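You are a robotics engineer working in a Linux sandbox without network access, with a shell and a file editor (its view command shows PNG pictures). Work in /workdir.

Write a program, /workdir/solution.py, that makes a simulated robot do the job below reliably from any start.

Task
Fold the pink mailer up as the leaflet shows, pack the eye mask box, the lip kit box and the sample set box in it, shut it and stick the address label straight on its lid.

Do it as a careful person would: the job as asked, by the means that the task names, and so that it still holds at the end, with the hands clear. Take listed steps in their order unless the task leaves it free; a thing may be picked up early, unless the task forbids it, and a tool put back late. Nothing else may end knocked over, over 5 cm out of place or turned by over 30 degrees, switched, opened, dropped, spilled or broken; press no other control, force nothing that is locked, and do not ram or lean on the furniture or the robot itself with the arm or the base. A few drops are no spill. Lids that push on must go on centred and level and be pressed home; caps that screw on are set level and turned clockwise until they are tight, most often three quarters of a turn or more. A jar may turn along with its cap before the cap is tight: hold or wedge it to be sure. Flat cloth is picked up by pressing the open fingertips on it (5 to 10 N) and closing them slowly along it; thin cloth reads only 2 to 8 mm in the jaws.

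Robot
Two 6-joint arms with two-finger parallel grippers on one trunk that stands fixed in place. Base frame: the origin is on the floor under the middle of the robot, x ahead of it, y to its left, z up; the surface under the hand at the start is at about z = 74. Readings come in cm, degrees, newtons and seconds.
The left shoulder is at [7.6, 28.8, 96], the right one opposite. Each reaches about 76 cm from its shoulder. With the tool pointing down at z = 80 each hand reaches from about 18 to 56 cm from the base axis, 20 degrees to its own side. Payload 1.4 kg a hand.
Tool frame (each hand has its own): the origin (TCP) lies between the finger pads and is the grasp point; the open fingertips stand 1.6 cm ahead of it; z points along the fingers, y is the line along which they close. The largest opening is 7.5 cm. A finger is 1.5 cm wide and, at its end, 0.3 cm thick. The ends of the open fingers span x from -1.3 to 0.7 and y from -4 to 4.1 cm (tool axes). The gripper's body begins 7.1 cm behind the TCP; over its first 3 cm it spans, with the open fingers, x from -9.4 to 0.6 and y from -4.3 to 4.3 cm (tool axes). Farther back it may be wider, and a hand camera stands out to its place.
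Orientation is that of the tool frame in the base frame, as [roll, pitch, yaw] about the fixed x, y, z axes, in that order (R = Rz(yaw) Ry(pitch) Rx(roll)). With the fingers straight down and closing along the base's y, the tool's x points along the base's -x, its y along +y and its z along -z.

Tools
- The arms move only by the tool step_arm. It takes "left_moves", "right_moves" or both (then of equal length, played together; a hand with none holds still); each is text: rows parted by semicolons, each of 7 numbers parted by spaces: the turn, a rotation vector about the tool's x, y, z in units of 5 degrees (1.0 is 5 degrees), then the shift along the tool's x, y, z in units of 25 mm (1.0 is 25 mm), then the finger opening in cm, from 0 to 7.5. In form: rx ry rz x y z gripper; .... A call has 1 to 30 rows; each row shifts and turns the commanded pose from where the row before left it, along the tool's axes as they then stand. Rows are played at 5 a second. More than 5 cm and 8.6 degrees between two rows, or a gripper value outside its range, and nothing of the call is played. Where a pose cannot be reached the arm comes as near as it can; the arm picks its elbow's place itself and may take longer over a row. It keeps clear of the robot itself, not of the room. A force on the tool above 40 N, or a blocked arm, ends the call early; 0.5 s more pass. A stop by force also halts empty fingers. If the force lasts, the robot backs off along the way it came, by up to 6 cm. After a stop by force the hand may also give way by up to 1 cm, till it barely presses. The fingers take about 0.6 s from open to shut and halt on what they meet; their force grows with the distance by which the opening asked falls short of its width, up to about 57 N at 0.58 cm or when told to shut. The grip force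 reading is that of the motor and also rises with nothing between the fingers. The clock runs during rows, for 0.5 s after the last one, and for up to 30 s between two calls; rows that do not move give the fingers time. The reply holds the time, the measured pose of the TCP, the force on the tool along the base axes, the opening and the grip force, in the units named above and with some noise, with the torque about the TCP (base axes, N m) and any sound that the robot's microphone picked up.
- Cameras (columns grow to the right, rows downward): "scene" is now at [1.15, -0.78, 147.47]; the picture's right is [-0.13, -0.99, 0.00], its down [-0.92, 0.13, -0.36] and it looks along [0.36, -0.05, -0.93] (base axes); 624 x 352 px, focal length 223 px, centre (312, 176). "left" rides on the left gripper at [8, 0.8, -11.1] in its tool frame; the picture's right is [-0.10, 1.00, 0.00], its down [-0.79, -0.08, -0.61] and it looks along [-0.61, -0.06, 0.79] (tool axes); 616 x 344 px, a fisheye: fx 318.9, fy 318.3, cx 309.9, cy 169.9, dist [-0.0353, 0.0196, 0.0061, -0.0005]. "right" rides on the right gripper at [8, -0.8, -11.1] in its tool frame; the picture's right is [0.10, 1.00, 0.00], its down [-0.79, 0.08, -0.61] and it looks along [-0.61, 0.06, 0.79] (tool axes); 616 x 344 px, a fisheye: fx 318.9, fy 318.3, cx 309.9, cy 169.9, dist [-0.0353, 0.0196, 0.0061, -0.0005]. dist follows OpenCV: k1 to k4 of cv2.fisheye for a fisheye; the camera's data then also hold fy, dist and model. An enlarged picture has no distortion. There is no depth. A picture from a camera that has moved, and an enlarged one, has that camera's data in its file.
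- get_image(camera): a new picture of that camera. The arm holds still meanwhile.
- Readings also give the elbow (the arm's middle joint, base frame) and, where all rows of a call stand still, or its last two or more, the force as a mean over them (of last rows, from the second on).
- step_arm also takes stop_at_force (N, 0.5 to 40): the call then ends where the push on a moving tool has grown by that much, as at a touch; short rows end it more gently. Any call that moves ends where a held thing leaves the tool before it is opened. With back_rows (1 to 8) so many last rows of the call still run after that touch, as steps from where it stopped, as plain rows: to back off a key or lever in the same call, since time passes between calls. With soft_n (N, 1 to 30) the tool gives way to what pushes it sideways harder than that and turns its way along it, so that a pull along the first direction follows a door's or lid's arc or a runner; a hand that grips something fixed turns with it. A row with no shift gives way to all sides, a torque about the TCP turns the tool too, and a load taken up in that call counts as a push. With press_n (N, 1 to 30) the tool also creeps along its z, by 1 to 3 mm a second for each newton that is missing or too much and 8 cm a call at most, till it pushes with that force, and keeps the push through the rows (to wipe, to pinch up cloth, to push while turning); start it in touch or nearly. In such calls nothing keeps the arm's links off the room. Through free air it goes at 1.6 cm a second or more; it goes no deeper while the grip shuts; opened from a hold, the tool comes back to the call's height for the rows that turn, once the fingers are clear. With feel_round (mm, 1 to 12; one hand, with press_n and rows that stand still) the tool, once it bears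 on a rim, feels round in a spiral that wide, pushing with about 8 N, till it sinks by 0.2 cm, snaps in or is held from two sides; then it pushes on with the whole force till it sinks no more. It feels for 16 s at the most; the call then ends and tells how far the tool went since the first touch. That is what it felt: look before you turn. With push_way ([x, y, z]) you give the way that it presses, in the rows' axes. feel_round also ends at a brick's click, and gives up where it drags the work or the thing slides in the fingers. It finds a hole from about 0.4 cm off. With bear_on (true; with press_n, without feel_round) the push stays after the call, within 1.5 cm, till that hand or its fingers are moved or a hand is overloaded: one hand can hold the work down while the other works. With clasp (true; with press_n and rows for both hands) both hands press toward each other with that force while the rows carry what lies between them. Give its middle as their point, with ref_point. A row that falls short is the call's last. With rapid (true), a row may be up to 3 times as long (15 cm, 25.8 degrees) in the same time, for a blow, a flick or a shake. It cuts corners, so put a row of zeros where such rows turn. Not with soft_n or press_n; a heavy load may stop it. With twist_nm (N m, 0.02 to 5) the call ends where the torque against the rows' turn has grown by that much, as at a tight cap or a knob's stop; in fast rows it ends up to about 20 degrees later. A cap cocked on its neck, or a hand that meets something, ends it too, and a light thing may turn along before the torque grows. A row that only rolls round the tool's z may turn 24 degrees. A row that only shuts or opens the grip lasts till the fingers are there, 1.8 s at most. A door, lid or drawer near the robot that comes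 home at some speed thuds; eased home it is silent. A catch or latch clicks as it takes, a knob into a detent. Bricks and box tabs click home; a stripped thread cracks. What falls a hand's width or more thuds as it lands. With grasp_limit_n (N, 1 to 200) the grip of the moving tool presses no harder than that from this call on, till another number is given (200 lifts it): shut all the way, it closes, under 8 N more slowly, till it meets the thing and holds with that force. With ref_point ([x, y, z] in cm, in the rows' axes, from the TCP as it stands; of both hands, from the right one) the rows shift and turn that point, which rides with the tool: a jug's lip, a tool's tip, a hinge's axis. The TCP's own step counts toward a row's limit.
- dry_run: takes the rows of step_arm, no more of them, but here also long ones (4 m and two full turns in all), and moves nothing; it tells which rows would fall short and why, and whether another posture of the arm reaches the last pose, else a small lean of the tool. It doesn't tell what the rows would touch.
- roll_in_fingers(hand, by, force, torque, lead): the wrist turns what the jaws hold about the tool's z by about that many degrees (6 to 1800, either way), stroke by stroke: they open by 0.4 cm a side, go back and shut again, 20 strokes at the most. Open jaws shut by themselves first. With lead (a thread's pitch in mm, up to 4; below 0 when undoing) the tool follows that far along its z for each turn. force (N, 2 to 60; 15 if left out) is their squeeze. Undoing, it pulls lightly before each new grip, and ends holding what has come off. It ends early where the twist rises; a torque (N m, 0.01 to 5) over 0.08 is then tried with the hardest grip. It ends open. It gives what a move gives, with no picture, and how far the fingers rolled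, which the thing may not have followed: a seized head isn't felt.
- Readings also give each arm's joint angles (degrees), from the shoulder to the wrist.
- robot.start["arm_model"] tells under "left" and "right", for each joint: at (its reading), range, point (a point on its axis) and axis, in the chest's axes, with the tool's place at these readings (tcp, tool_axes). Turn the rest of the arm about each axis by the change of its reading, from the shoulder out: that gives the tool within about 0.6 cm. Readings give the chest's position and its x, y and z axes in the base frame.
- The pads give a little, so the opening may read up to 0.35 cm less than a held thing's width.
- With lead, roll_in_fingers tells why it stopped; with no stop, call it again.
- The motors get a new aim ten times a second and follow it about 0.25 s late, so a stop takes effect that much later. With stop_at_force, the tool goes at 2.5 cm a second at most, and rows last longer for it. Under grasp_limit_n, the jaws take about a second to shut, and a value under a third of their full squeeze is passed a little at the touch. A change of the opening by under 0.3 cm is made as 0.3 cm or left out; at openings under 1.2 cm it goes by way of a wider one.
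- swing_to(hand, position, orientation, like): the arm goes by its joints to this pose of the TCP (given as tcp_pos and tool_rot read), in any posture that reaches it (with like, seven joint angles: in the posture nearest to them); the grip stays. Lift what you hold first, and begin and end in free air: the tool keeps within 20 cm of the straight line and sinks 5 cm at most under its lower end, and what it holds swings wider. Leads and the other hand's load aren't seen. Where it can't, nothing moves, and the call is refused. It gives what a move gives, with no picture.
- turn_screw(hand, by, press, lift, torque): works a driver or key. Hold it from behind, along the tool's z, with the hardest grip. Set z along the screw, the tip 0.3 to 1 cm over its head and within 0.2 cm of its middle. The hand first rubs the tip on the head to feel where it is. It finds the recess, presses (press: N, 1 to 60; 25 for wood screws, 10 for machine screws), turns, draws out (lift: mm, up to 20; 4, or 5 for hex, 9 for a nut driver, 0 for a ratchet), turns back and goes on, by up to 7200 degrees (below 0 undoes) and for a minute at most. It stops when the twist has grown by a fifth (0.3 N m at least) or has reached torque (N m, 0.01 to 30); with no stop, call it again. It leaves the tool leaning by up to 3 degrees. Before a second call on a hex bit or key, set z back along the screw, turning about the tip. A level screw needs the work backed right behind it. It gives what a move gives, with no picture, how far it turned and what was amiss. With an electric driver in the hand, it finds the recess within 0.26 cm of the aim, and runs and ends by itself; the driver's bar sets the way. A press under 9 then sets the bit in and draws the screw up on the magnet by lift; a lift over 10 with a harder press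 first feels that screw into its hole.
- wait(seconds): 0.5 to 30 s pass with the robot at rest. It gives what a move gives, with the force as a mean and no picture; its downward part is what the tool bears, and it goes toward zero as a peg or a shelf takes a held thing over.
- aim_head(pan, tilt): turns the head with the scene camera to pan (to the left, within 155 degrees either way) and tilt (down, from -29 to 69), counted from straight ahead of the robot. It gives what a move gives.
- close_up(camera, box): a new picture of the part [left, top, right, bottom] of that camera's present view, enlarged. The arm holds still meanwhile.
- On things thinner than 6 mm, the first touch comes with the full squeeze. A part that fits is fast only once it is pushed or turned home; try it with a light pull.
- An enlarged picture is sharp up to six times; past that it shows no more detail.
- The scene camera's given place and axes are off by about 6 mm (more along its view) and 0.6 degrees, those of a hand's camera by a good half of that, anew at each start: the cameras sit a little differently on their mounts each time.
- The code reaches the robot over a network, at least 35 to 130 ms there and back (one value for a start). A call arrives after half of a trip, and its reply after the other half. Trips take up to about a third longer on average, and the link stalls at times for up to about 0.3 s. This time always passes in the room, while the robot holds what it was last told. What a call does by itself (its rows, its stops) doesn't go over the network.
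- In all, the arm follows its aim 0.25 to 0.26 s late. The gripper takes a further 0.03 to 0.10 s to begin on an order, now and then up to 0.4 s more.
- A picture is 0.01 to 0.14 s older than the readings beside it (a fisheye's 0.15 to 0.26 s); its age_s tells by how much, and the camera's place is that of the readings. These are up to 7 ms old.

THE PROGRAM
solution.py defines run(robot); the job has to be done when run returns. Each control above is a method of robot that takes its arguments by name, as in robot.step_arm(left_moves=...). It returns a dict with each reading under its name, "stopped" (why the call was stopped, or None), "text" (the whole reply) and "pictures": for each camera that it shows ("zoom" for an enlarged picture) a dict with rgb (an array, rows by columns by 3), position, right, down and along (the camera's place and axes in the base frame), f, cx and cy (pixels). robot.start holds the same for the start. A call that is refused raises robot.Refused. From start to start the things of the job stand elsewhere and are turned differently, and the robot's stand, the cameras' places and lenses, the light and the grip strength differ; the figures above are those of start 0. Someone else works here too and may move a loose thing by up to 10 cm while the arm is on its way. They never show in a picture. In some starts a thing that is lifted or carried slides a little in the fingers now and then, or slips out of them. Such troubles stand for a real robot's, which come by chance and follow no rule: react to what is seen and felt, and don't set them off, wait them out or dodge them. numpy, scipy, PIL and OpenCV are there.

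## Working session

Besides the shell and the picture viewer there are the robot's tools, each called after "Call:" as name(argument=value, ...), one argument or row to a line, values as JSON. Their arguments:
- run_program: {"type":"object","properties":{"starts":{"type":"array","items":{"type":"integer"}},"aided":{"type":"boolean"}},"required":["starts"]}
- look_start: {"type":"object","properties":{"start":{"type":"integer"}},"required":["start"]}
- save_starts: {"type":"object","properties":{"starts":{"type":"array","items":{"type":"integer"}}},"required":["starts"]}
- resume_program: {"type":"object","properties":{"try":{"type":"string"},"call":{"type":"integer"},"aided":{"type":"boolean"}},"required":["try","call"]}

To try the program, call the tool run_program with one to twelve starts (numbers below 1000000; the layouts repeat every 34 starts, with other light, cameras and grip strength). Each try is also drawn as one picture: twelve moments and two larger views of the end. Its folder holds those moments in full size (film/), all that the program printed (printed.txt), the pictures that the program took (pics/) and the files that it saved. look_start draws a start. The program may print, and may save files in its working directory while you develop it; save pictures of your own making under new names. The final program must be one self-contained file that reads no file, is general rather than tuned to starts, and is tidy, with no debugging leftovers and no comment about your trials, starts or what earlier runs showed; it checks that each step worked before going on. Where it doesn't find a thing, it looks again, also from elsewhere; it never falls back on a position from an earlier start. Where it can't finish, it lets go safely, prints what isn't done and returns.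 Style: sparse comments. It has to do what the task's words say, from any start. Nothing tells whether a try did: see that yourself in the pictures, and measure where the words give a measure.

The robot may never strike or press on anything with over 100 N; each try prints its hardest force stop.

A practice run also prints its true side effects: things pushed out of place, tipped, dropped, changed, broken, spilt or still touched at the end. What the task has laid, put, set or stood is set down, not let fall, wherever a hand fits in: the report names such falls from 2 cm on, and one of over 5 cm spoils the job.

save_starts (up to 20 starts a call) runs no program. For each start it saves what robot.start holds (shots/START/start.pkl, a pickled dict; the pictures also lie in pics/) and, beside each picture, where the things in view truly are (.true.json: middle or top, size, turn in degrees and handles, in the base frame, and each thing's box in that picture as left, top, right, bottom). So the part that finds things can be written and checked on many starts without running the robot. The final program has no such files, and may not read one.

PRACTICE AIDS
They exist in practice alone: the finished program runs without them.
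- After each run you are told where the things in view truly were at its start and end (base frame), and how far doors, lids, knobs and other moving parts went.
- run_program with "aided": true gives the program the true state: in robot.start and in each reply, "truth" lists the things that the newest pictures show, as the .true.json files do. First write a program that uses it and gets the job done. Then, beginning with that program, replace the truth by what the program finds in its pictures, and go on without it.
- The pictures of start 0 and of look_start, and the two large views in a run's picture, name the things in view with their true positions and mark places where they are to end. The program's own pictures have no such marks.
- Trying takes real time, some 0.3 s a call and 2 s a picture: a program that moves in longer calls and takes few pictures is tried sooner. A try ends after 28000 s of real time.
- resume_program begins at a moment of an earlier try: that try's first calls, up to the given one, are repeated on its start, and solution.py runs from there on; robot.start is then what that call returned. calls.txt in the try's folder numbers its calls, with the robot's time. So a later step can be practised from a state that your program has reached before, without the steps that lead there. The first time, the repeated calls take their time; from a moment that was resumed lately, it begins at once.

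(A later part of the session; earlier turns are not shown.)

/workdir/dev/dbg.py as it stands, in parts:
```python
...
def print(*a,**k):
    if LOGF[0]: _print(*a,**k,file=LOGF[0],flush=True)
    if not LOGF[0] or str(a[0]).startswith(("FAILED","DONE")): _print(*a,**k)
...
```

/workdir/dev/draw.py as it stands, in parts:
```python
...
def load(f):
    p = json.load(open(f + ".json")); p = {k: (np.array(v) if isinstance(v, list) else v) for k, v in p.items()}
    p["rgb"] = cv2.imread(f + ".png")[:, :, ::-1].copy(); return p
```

View /workdir/runs/158_start290/film.png

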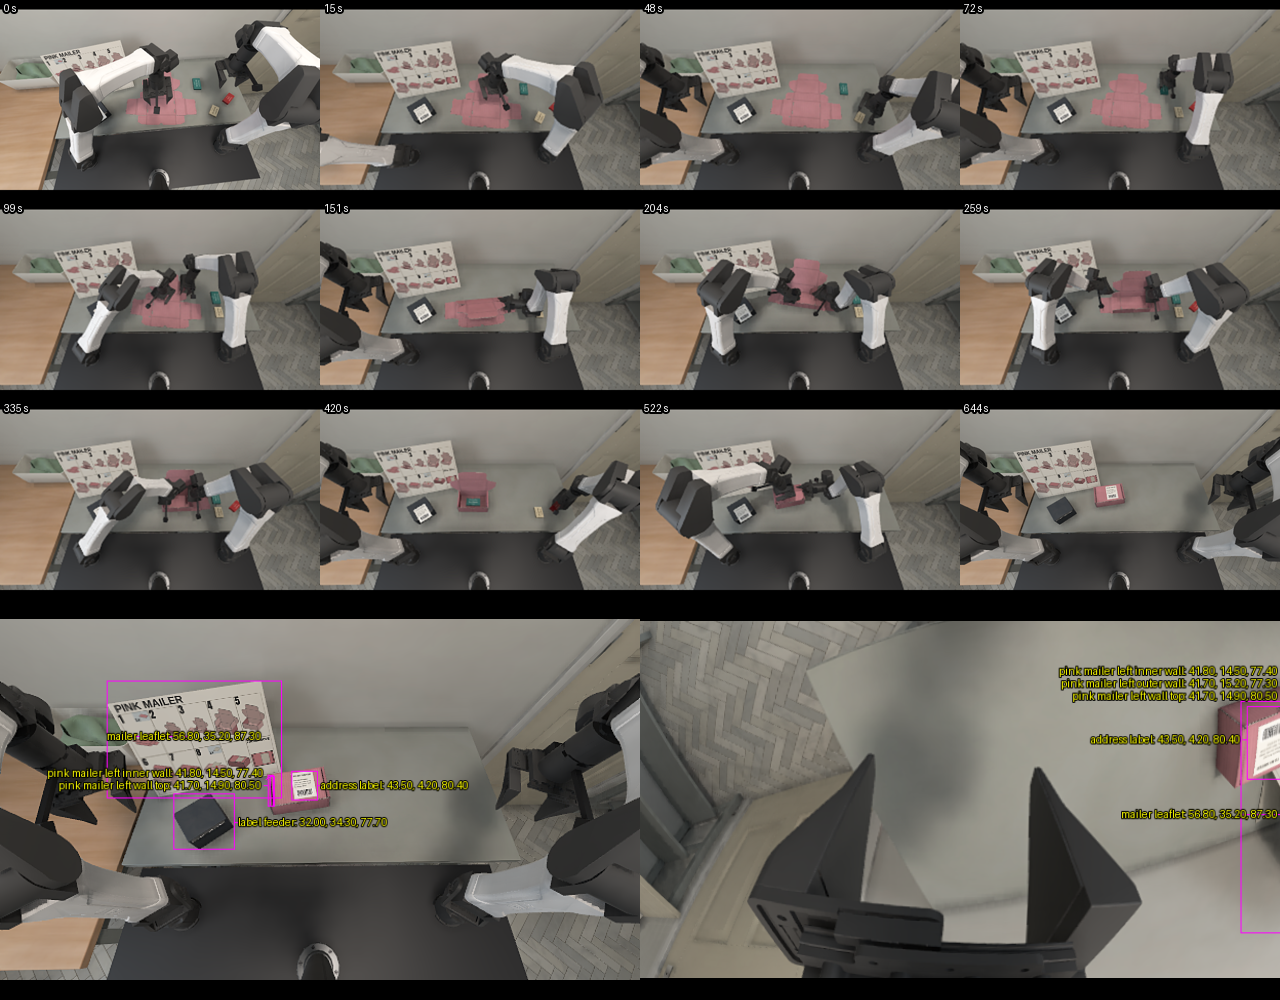

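```bash
cd /workdir && cat > /tmp/leaf.py <<'E'
import json,glob,math
end={275:(58.4,41.2,-90),276:(63.4,36.2,-90),277:(58.6,33.3,-88),278:(58.1,40.4,-91),279:(62.8,52.1,-89),280:(62.2,46.7,-88),282:(63.2,56.1,-86),283:(56.1,46.1,-93),284:(53.8,51.1,-88),285:(62.1,40.4,-89),287:(65.0,45.2,-90),290:(56.8,35.2,-77),291:(61.2,45.1,-92),294:(63.4,36.2,-90),295:(57.7,40.3,-88),296:(61.0,51.7,-88)}
for s,e in end.items():
    got=None
    for f in glob.glob(f'shots/{s}/pics/*.true.json'):
        d=json.load(open(f))
        L=d if isinstance(d,list) else [v for v in d.values() if isinstance(v,list)][0]
        for t in L:
            if 'leaflet' in json.dumps(t): got=t
    print(s,e,{k:v for k,v in got.items() if k not in('box','size','name')} if got else None)
E
python /tmp/leaf.py
```

```text
275 (58.4, 41.2, -90) None
276 (63.4, 36.2, -90) None
277 (58.6, 33.3, -88) None
278 (58.1, 40.4, -91) None
279 (62.8, 52.1, -89) None
280 (62.2, 46.7, -88) None
282 (63.2, 56.1, -86) None
283 (56.1, 46.1, -93) None
284 (53.8, 51.1, -88) None
285 (62.1, 40.4, -89) None
287 (65.0, 45.2, -90) None
290 (56.8, 35.2, -77) None
291 (61.2, 45.1, -92) None
294 (63.4, 36.2, -90) None
295 (57.7, 40.3, -88) None
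296 (61.0, 51.7, -88) None
```

```bash
cd /workdir && head -c 700 shots/290/pics/000_scene.true.json; echo; grep -l leaflet shots/*/pics/*.true.json | head -40; ls runs/158_start290/film runs/158_start290/pics | head -60
```

```text
{"time_s": 0.0, "things": [{"name": "pink mailer", "centre": [34.5, -5.0, 74.1], "size": [18.6, 11.8, 0.3], "yaw": -96.0, "tilt": 0, "foot_top_z": [74.0, 74.3], "box": [286, 173, 343, 206]}, {"name": "eye mask box", "centre": [49.4, -32.0, 74.8], "size": [9.2, 5.2, 1.6], "yaw": 175.0, "tilt": 0, "foot_top_z": [74.0, 75.6], "box": [375, 134, 393, 157]}, {"name": "pink mailer inside", "top": [34.9, -5.0, 74.3], "size": [14.2, 9.1], "yaw": -96.0}, {"name": "lip kit box", "centre": [35.8, -50.4, 74.8], "size": [8.2, 4.2, 1.7], "yaw": 131.0, "tilt": 0, "foot_top_z": [74.0, 75.7], "box": [433, 162, 457, 186]}, {"name": "sample set box", "centre": [28.0, -38.1, 74.8], "size": [7.0, 4.6, 1.7], "yaw"
shots/13/pics/000_left.true.json
shots/13/pics/000_right.true.json
shots/13/pics/000_scene.true.json
shots/4/pics/000_left.true.json
shots/4/pics/000_right.true.json
shots/4/pics/000_scene.true.json
shots/511/pics/000_left.true.json
shots/511/pics/000_right.true.json
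shots/511/pics/000_scene.true.json
shots/514/pics/000_left.true.json
shots/514/pics/000_right.true.json
shots/514/pics/000_scene.true.json
shots/522/pics/000_left.true.json
shots/522/pics/000_right.true.json
shots/522/pics/000_scene.true.json
shots/523/pics/000_left.true.json
shots/523/pics/000_right.true.json
shots/523/pics/000_scene.true.json
shots/533/pics/000_left.true.json
shots/533/pics/000_right.true.json
shots/533/pics/000_scene.true.json
shots/538/pics/000_left.true.json
shots/538/pics/000_right.true.json
shots/538/pics/000_scene.true.json
shots/553/pics/000_left.true.json
shots/553/pics/000_right.true.json
shots/553/pics/000_scene.true.json
shots/570/pics/000_left.true.json
shots/570/pics/000_right.true.json
shots/570/pics/000_scene.true.json
shots/572/pics/000_left.true.json
shots/572/pics/000_right.true.json
shots/572/pics/000_scene.true.json
shots/587/pics/000_left.true.json
shots/587/pics/000_right.true.json
shots/587/pics/000_scene.true.json
runs/158_start290/film:
00_0s.png
01_15s.png
02_48s.png
03_72s.png
04_99s.png
05_151s.png
06_204s.png
07_259s.png
08_335s.png
09_420s.png
10_522s.png
11_644s.png

runs/158_start290/pics:
000_left.json
000_left.png
000_right.json
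000_right.png
000_scene.json
000_scene.png
004_scene.json
004_scene.png
005_zoom.json
005_zoom.png
006_zoom.json
006_zoom.png
007_zoom.json
007_zoom.png
008_zoom.json
008_zoom.png
009_zoom.json
009_zoom.png
010_zoom.json
010_zoom.png
011_zoom.json
011_zoom.png
012_scene.json
012_scene.png
013_zoom.json
013_zoom.png
016_right.json
016_right.png
018_right.json
018_right.png
021_right.json
021_right.png
026_left.json
026_left.png
028_left.json
028_left.png
031_left.json
031_left.png
033_zoom.json
033_zoom.png
034_zoom.json
034_zoom.png
037_right.json
037_right.png
039_right.json
```

```bash
cd /workdir && cat > /tmp/leaf2.py <<'E'
import cv2,glob,numpy as np
ims=[]
for d in sorted(glob.glob('runs/15[78]_*')):
    fs=sorted(glob.glob(d+'/film/*.png'))
    a=cv2.imread(sorted(glob.glob(d+'/pics/*_scene.png'))[1],0); b=cv2.imread(fs[-1],0)
    b=cv2.resize(b,a.shape[::-1])
    o=np.dstack([a,a,b])[10:200,60:330].copy()
    cv2.putText(o,d.split('start')[1],(225,14),0,0.5,(0,255,255),1)
    ims.append(o)
while len(ims)%6: ims.append(0*ims[0])
cv2.imwrite('m2.png',np.vstack([np.hstack(ims[i:i+6]) for i in range(0,len(ims),6)]))
E
python /tmp/leaf2.py
```

```text
(no output)
```

View /workdir/m2.png

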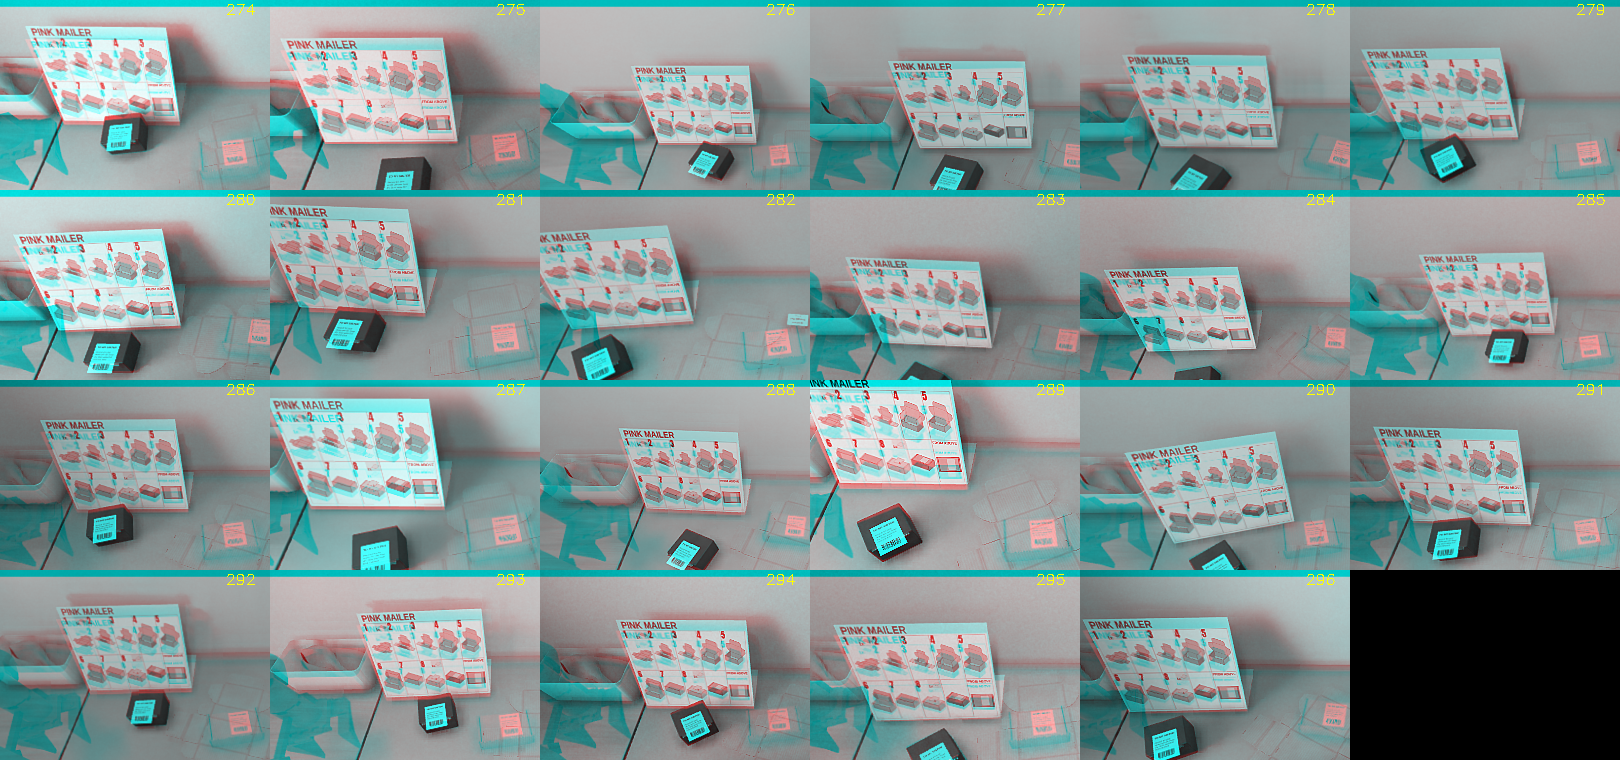

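```bash
cd /workdir && sed -i 's/b=cv2.resize(b,a.shape\[::-1\])/b=b[-a.shape[0]:,:a.shape[1]]/' /tmp/leaf2.py && python -c "
import cv2;print(cv2.imread('runs/158_start290/film/11_644s.png').shape)" && python /tmp/leaf2.py; cmp solution.py runs/158_start296/solution.py && echo identical; grep -nE "open\(|np\.load|pickle|imread|imwrite|truth|time\.sleep|#D" solution.py; grep -nE "^(import|from) " solution.py; grep -n "print(" solution.py; grep -nE "#" solution.py | head -60; python -m pyflakes solution.py 2>&1 | head
```

```text
(400, 640, 3)
identical
2:import re
3:from collections import namedtuple
4:from contextlib import suppress
5:from itertools import product
7:import cv2
8:import numpy as np
9:from scipy.optimize import minimize
10:from scipy.spatial.transform import Rotation
2527:        print(f"Stopped: {reason}. Not done: {', '.join(to_do)}.")
2529:        print("The mailer is folded, packed, shut and labelled.")
134:    # joint zeros, mount of the arm, mount of the camera (degrees, cm)
142:    # The spheres round the hand that the robot keeps off its own body, y in openings; the last one is the camera.
258:        # The force reading runs wild where the elbow is all but shut.
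440:        # A stop sets the commands of both hands to their readings.
574:# The blank in flat coordinates: u along the floor, v towards the lid, z up from the table.
591:    # name: parent, point on the crease, its axis, outline
998:    # size; colour as log red and log blue over green, beyond the table's; tolerance; least brightness
1031:    # The sides show too: a ray meets the carton if it does so at any depth.
1119:        # The trunk may hide the label's near end.
1138:        # Closing wipes out the print.
1330:        # All pictures must show the blank at one place.
1342:# Places on the flat blank's edge with their outward normals, and the mean lever of its friction on the table.
1360:    # A fingertip that points the way it goes sticks on the table.
1691:        # Easing off lets the fingertip sink to the table again, so that it bears on the whole edge of the card.
1924:    # The first touch on thin card is often harder than asked for.
2025:    # The other hand's pinch may slip in the lift, and a flap that has once been bent stays curled.
python3.13: No module named pyflakes
```

View /workdir/m2.png

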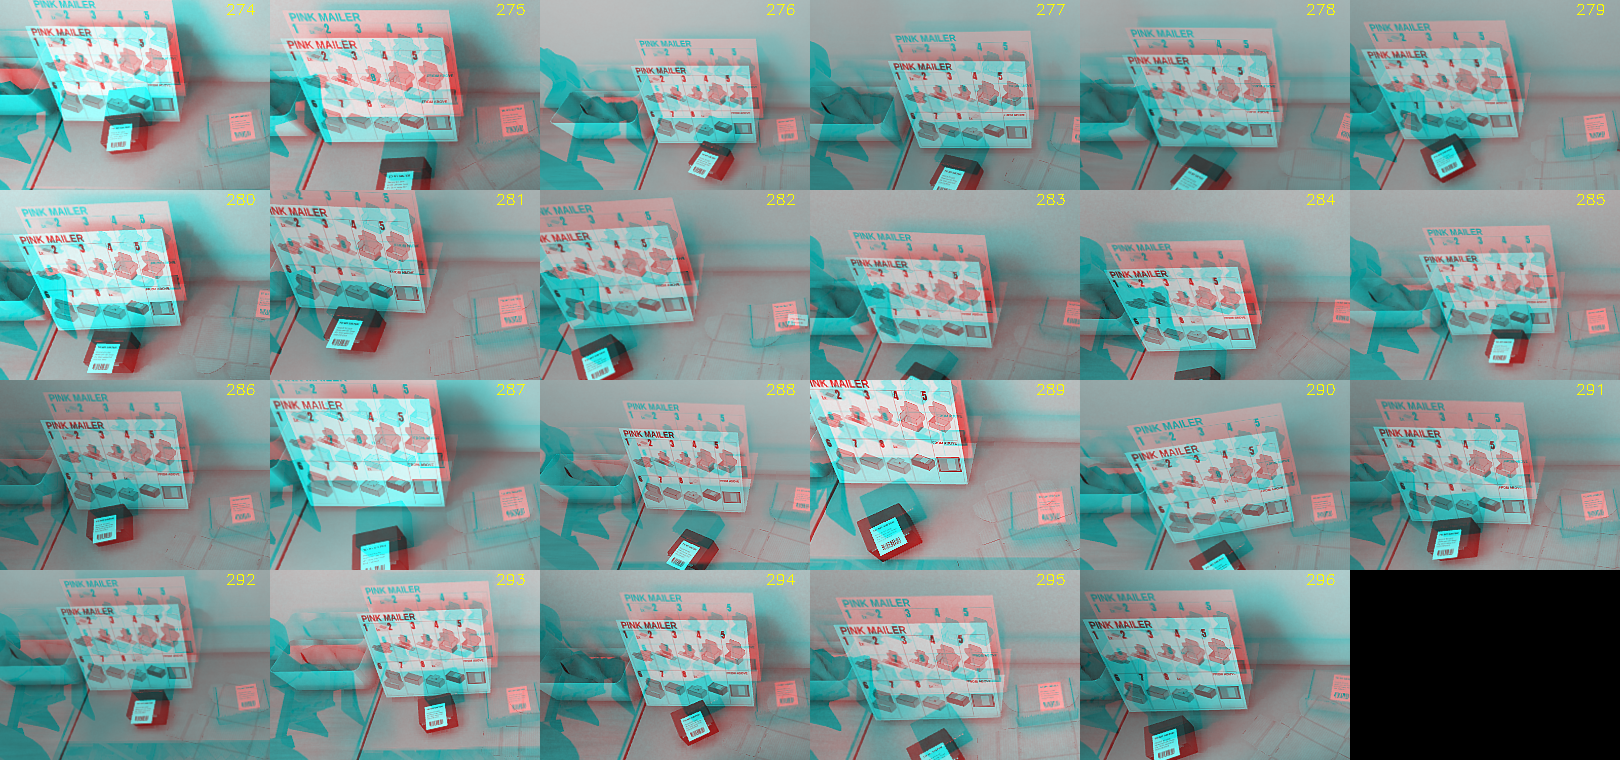

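```bash
cd /workdir && sed -i 's/b=b\[-a.shape\[0\]:,:a.shape\[1\]\]/b=cv2.resize(b[19:380],a.shape[::-1],interpolation=cv2.INTER_AREA)/' /tmp/leaf2.py && python /tmp/leaf2.py
```

```text
(no output)
```

View /workdir/m2.png

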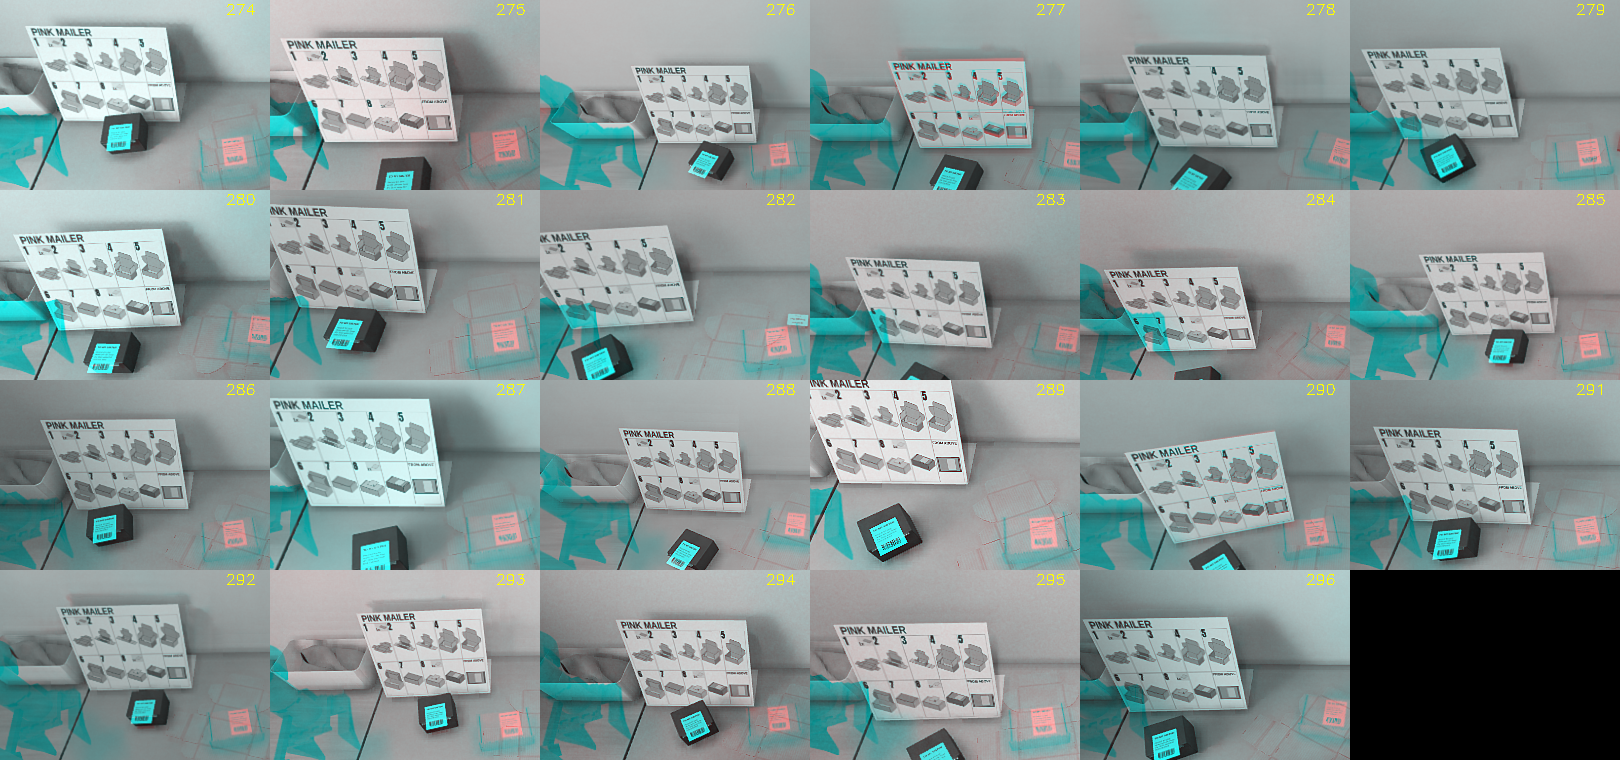

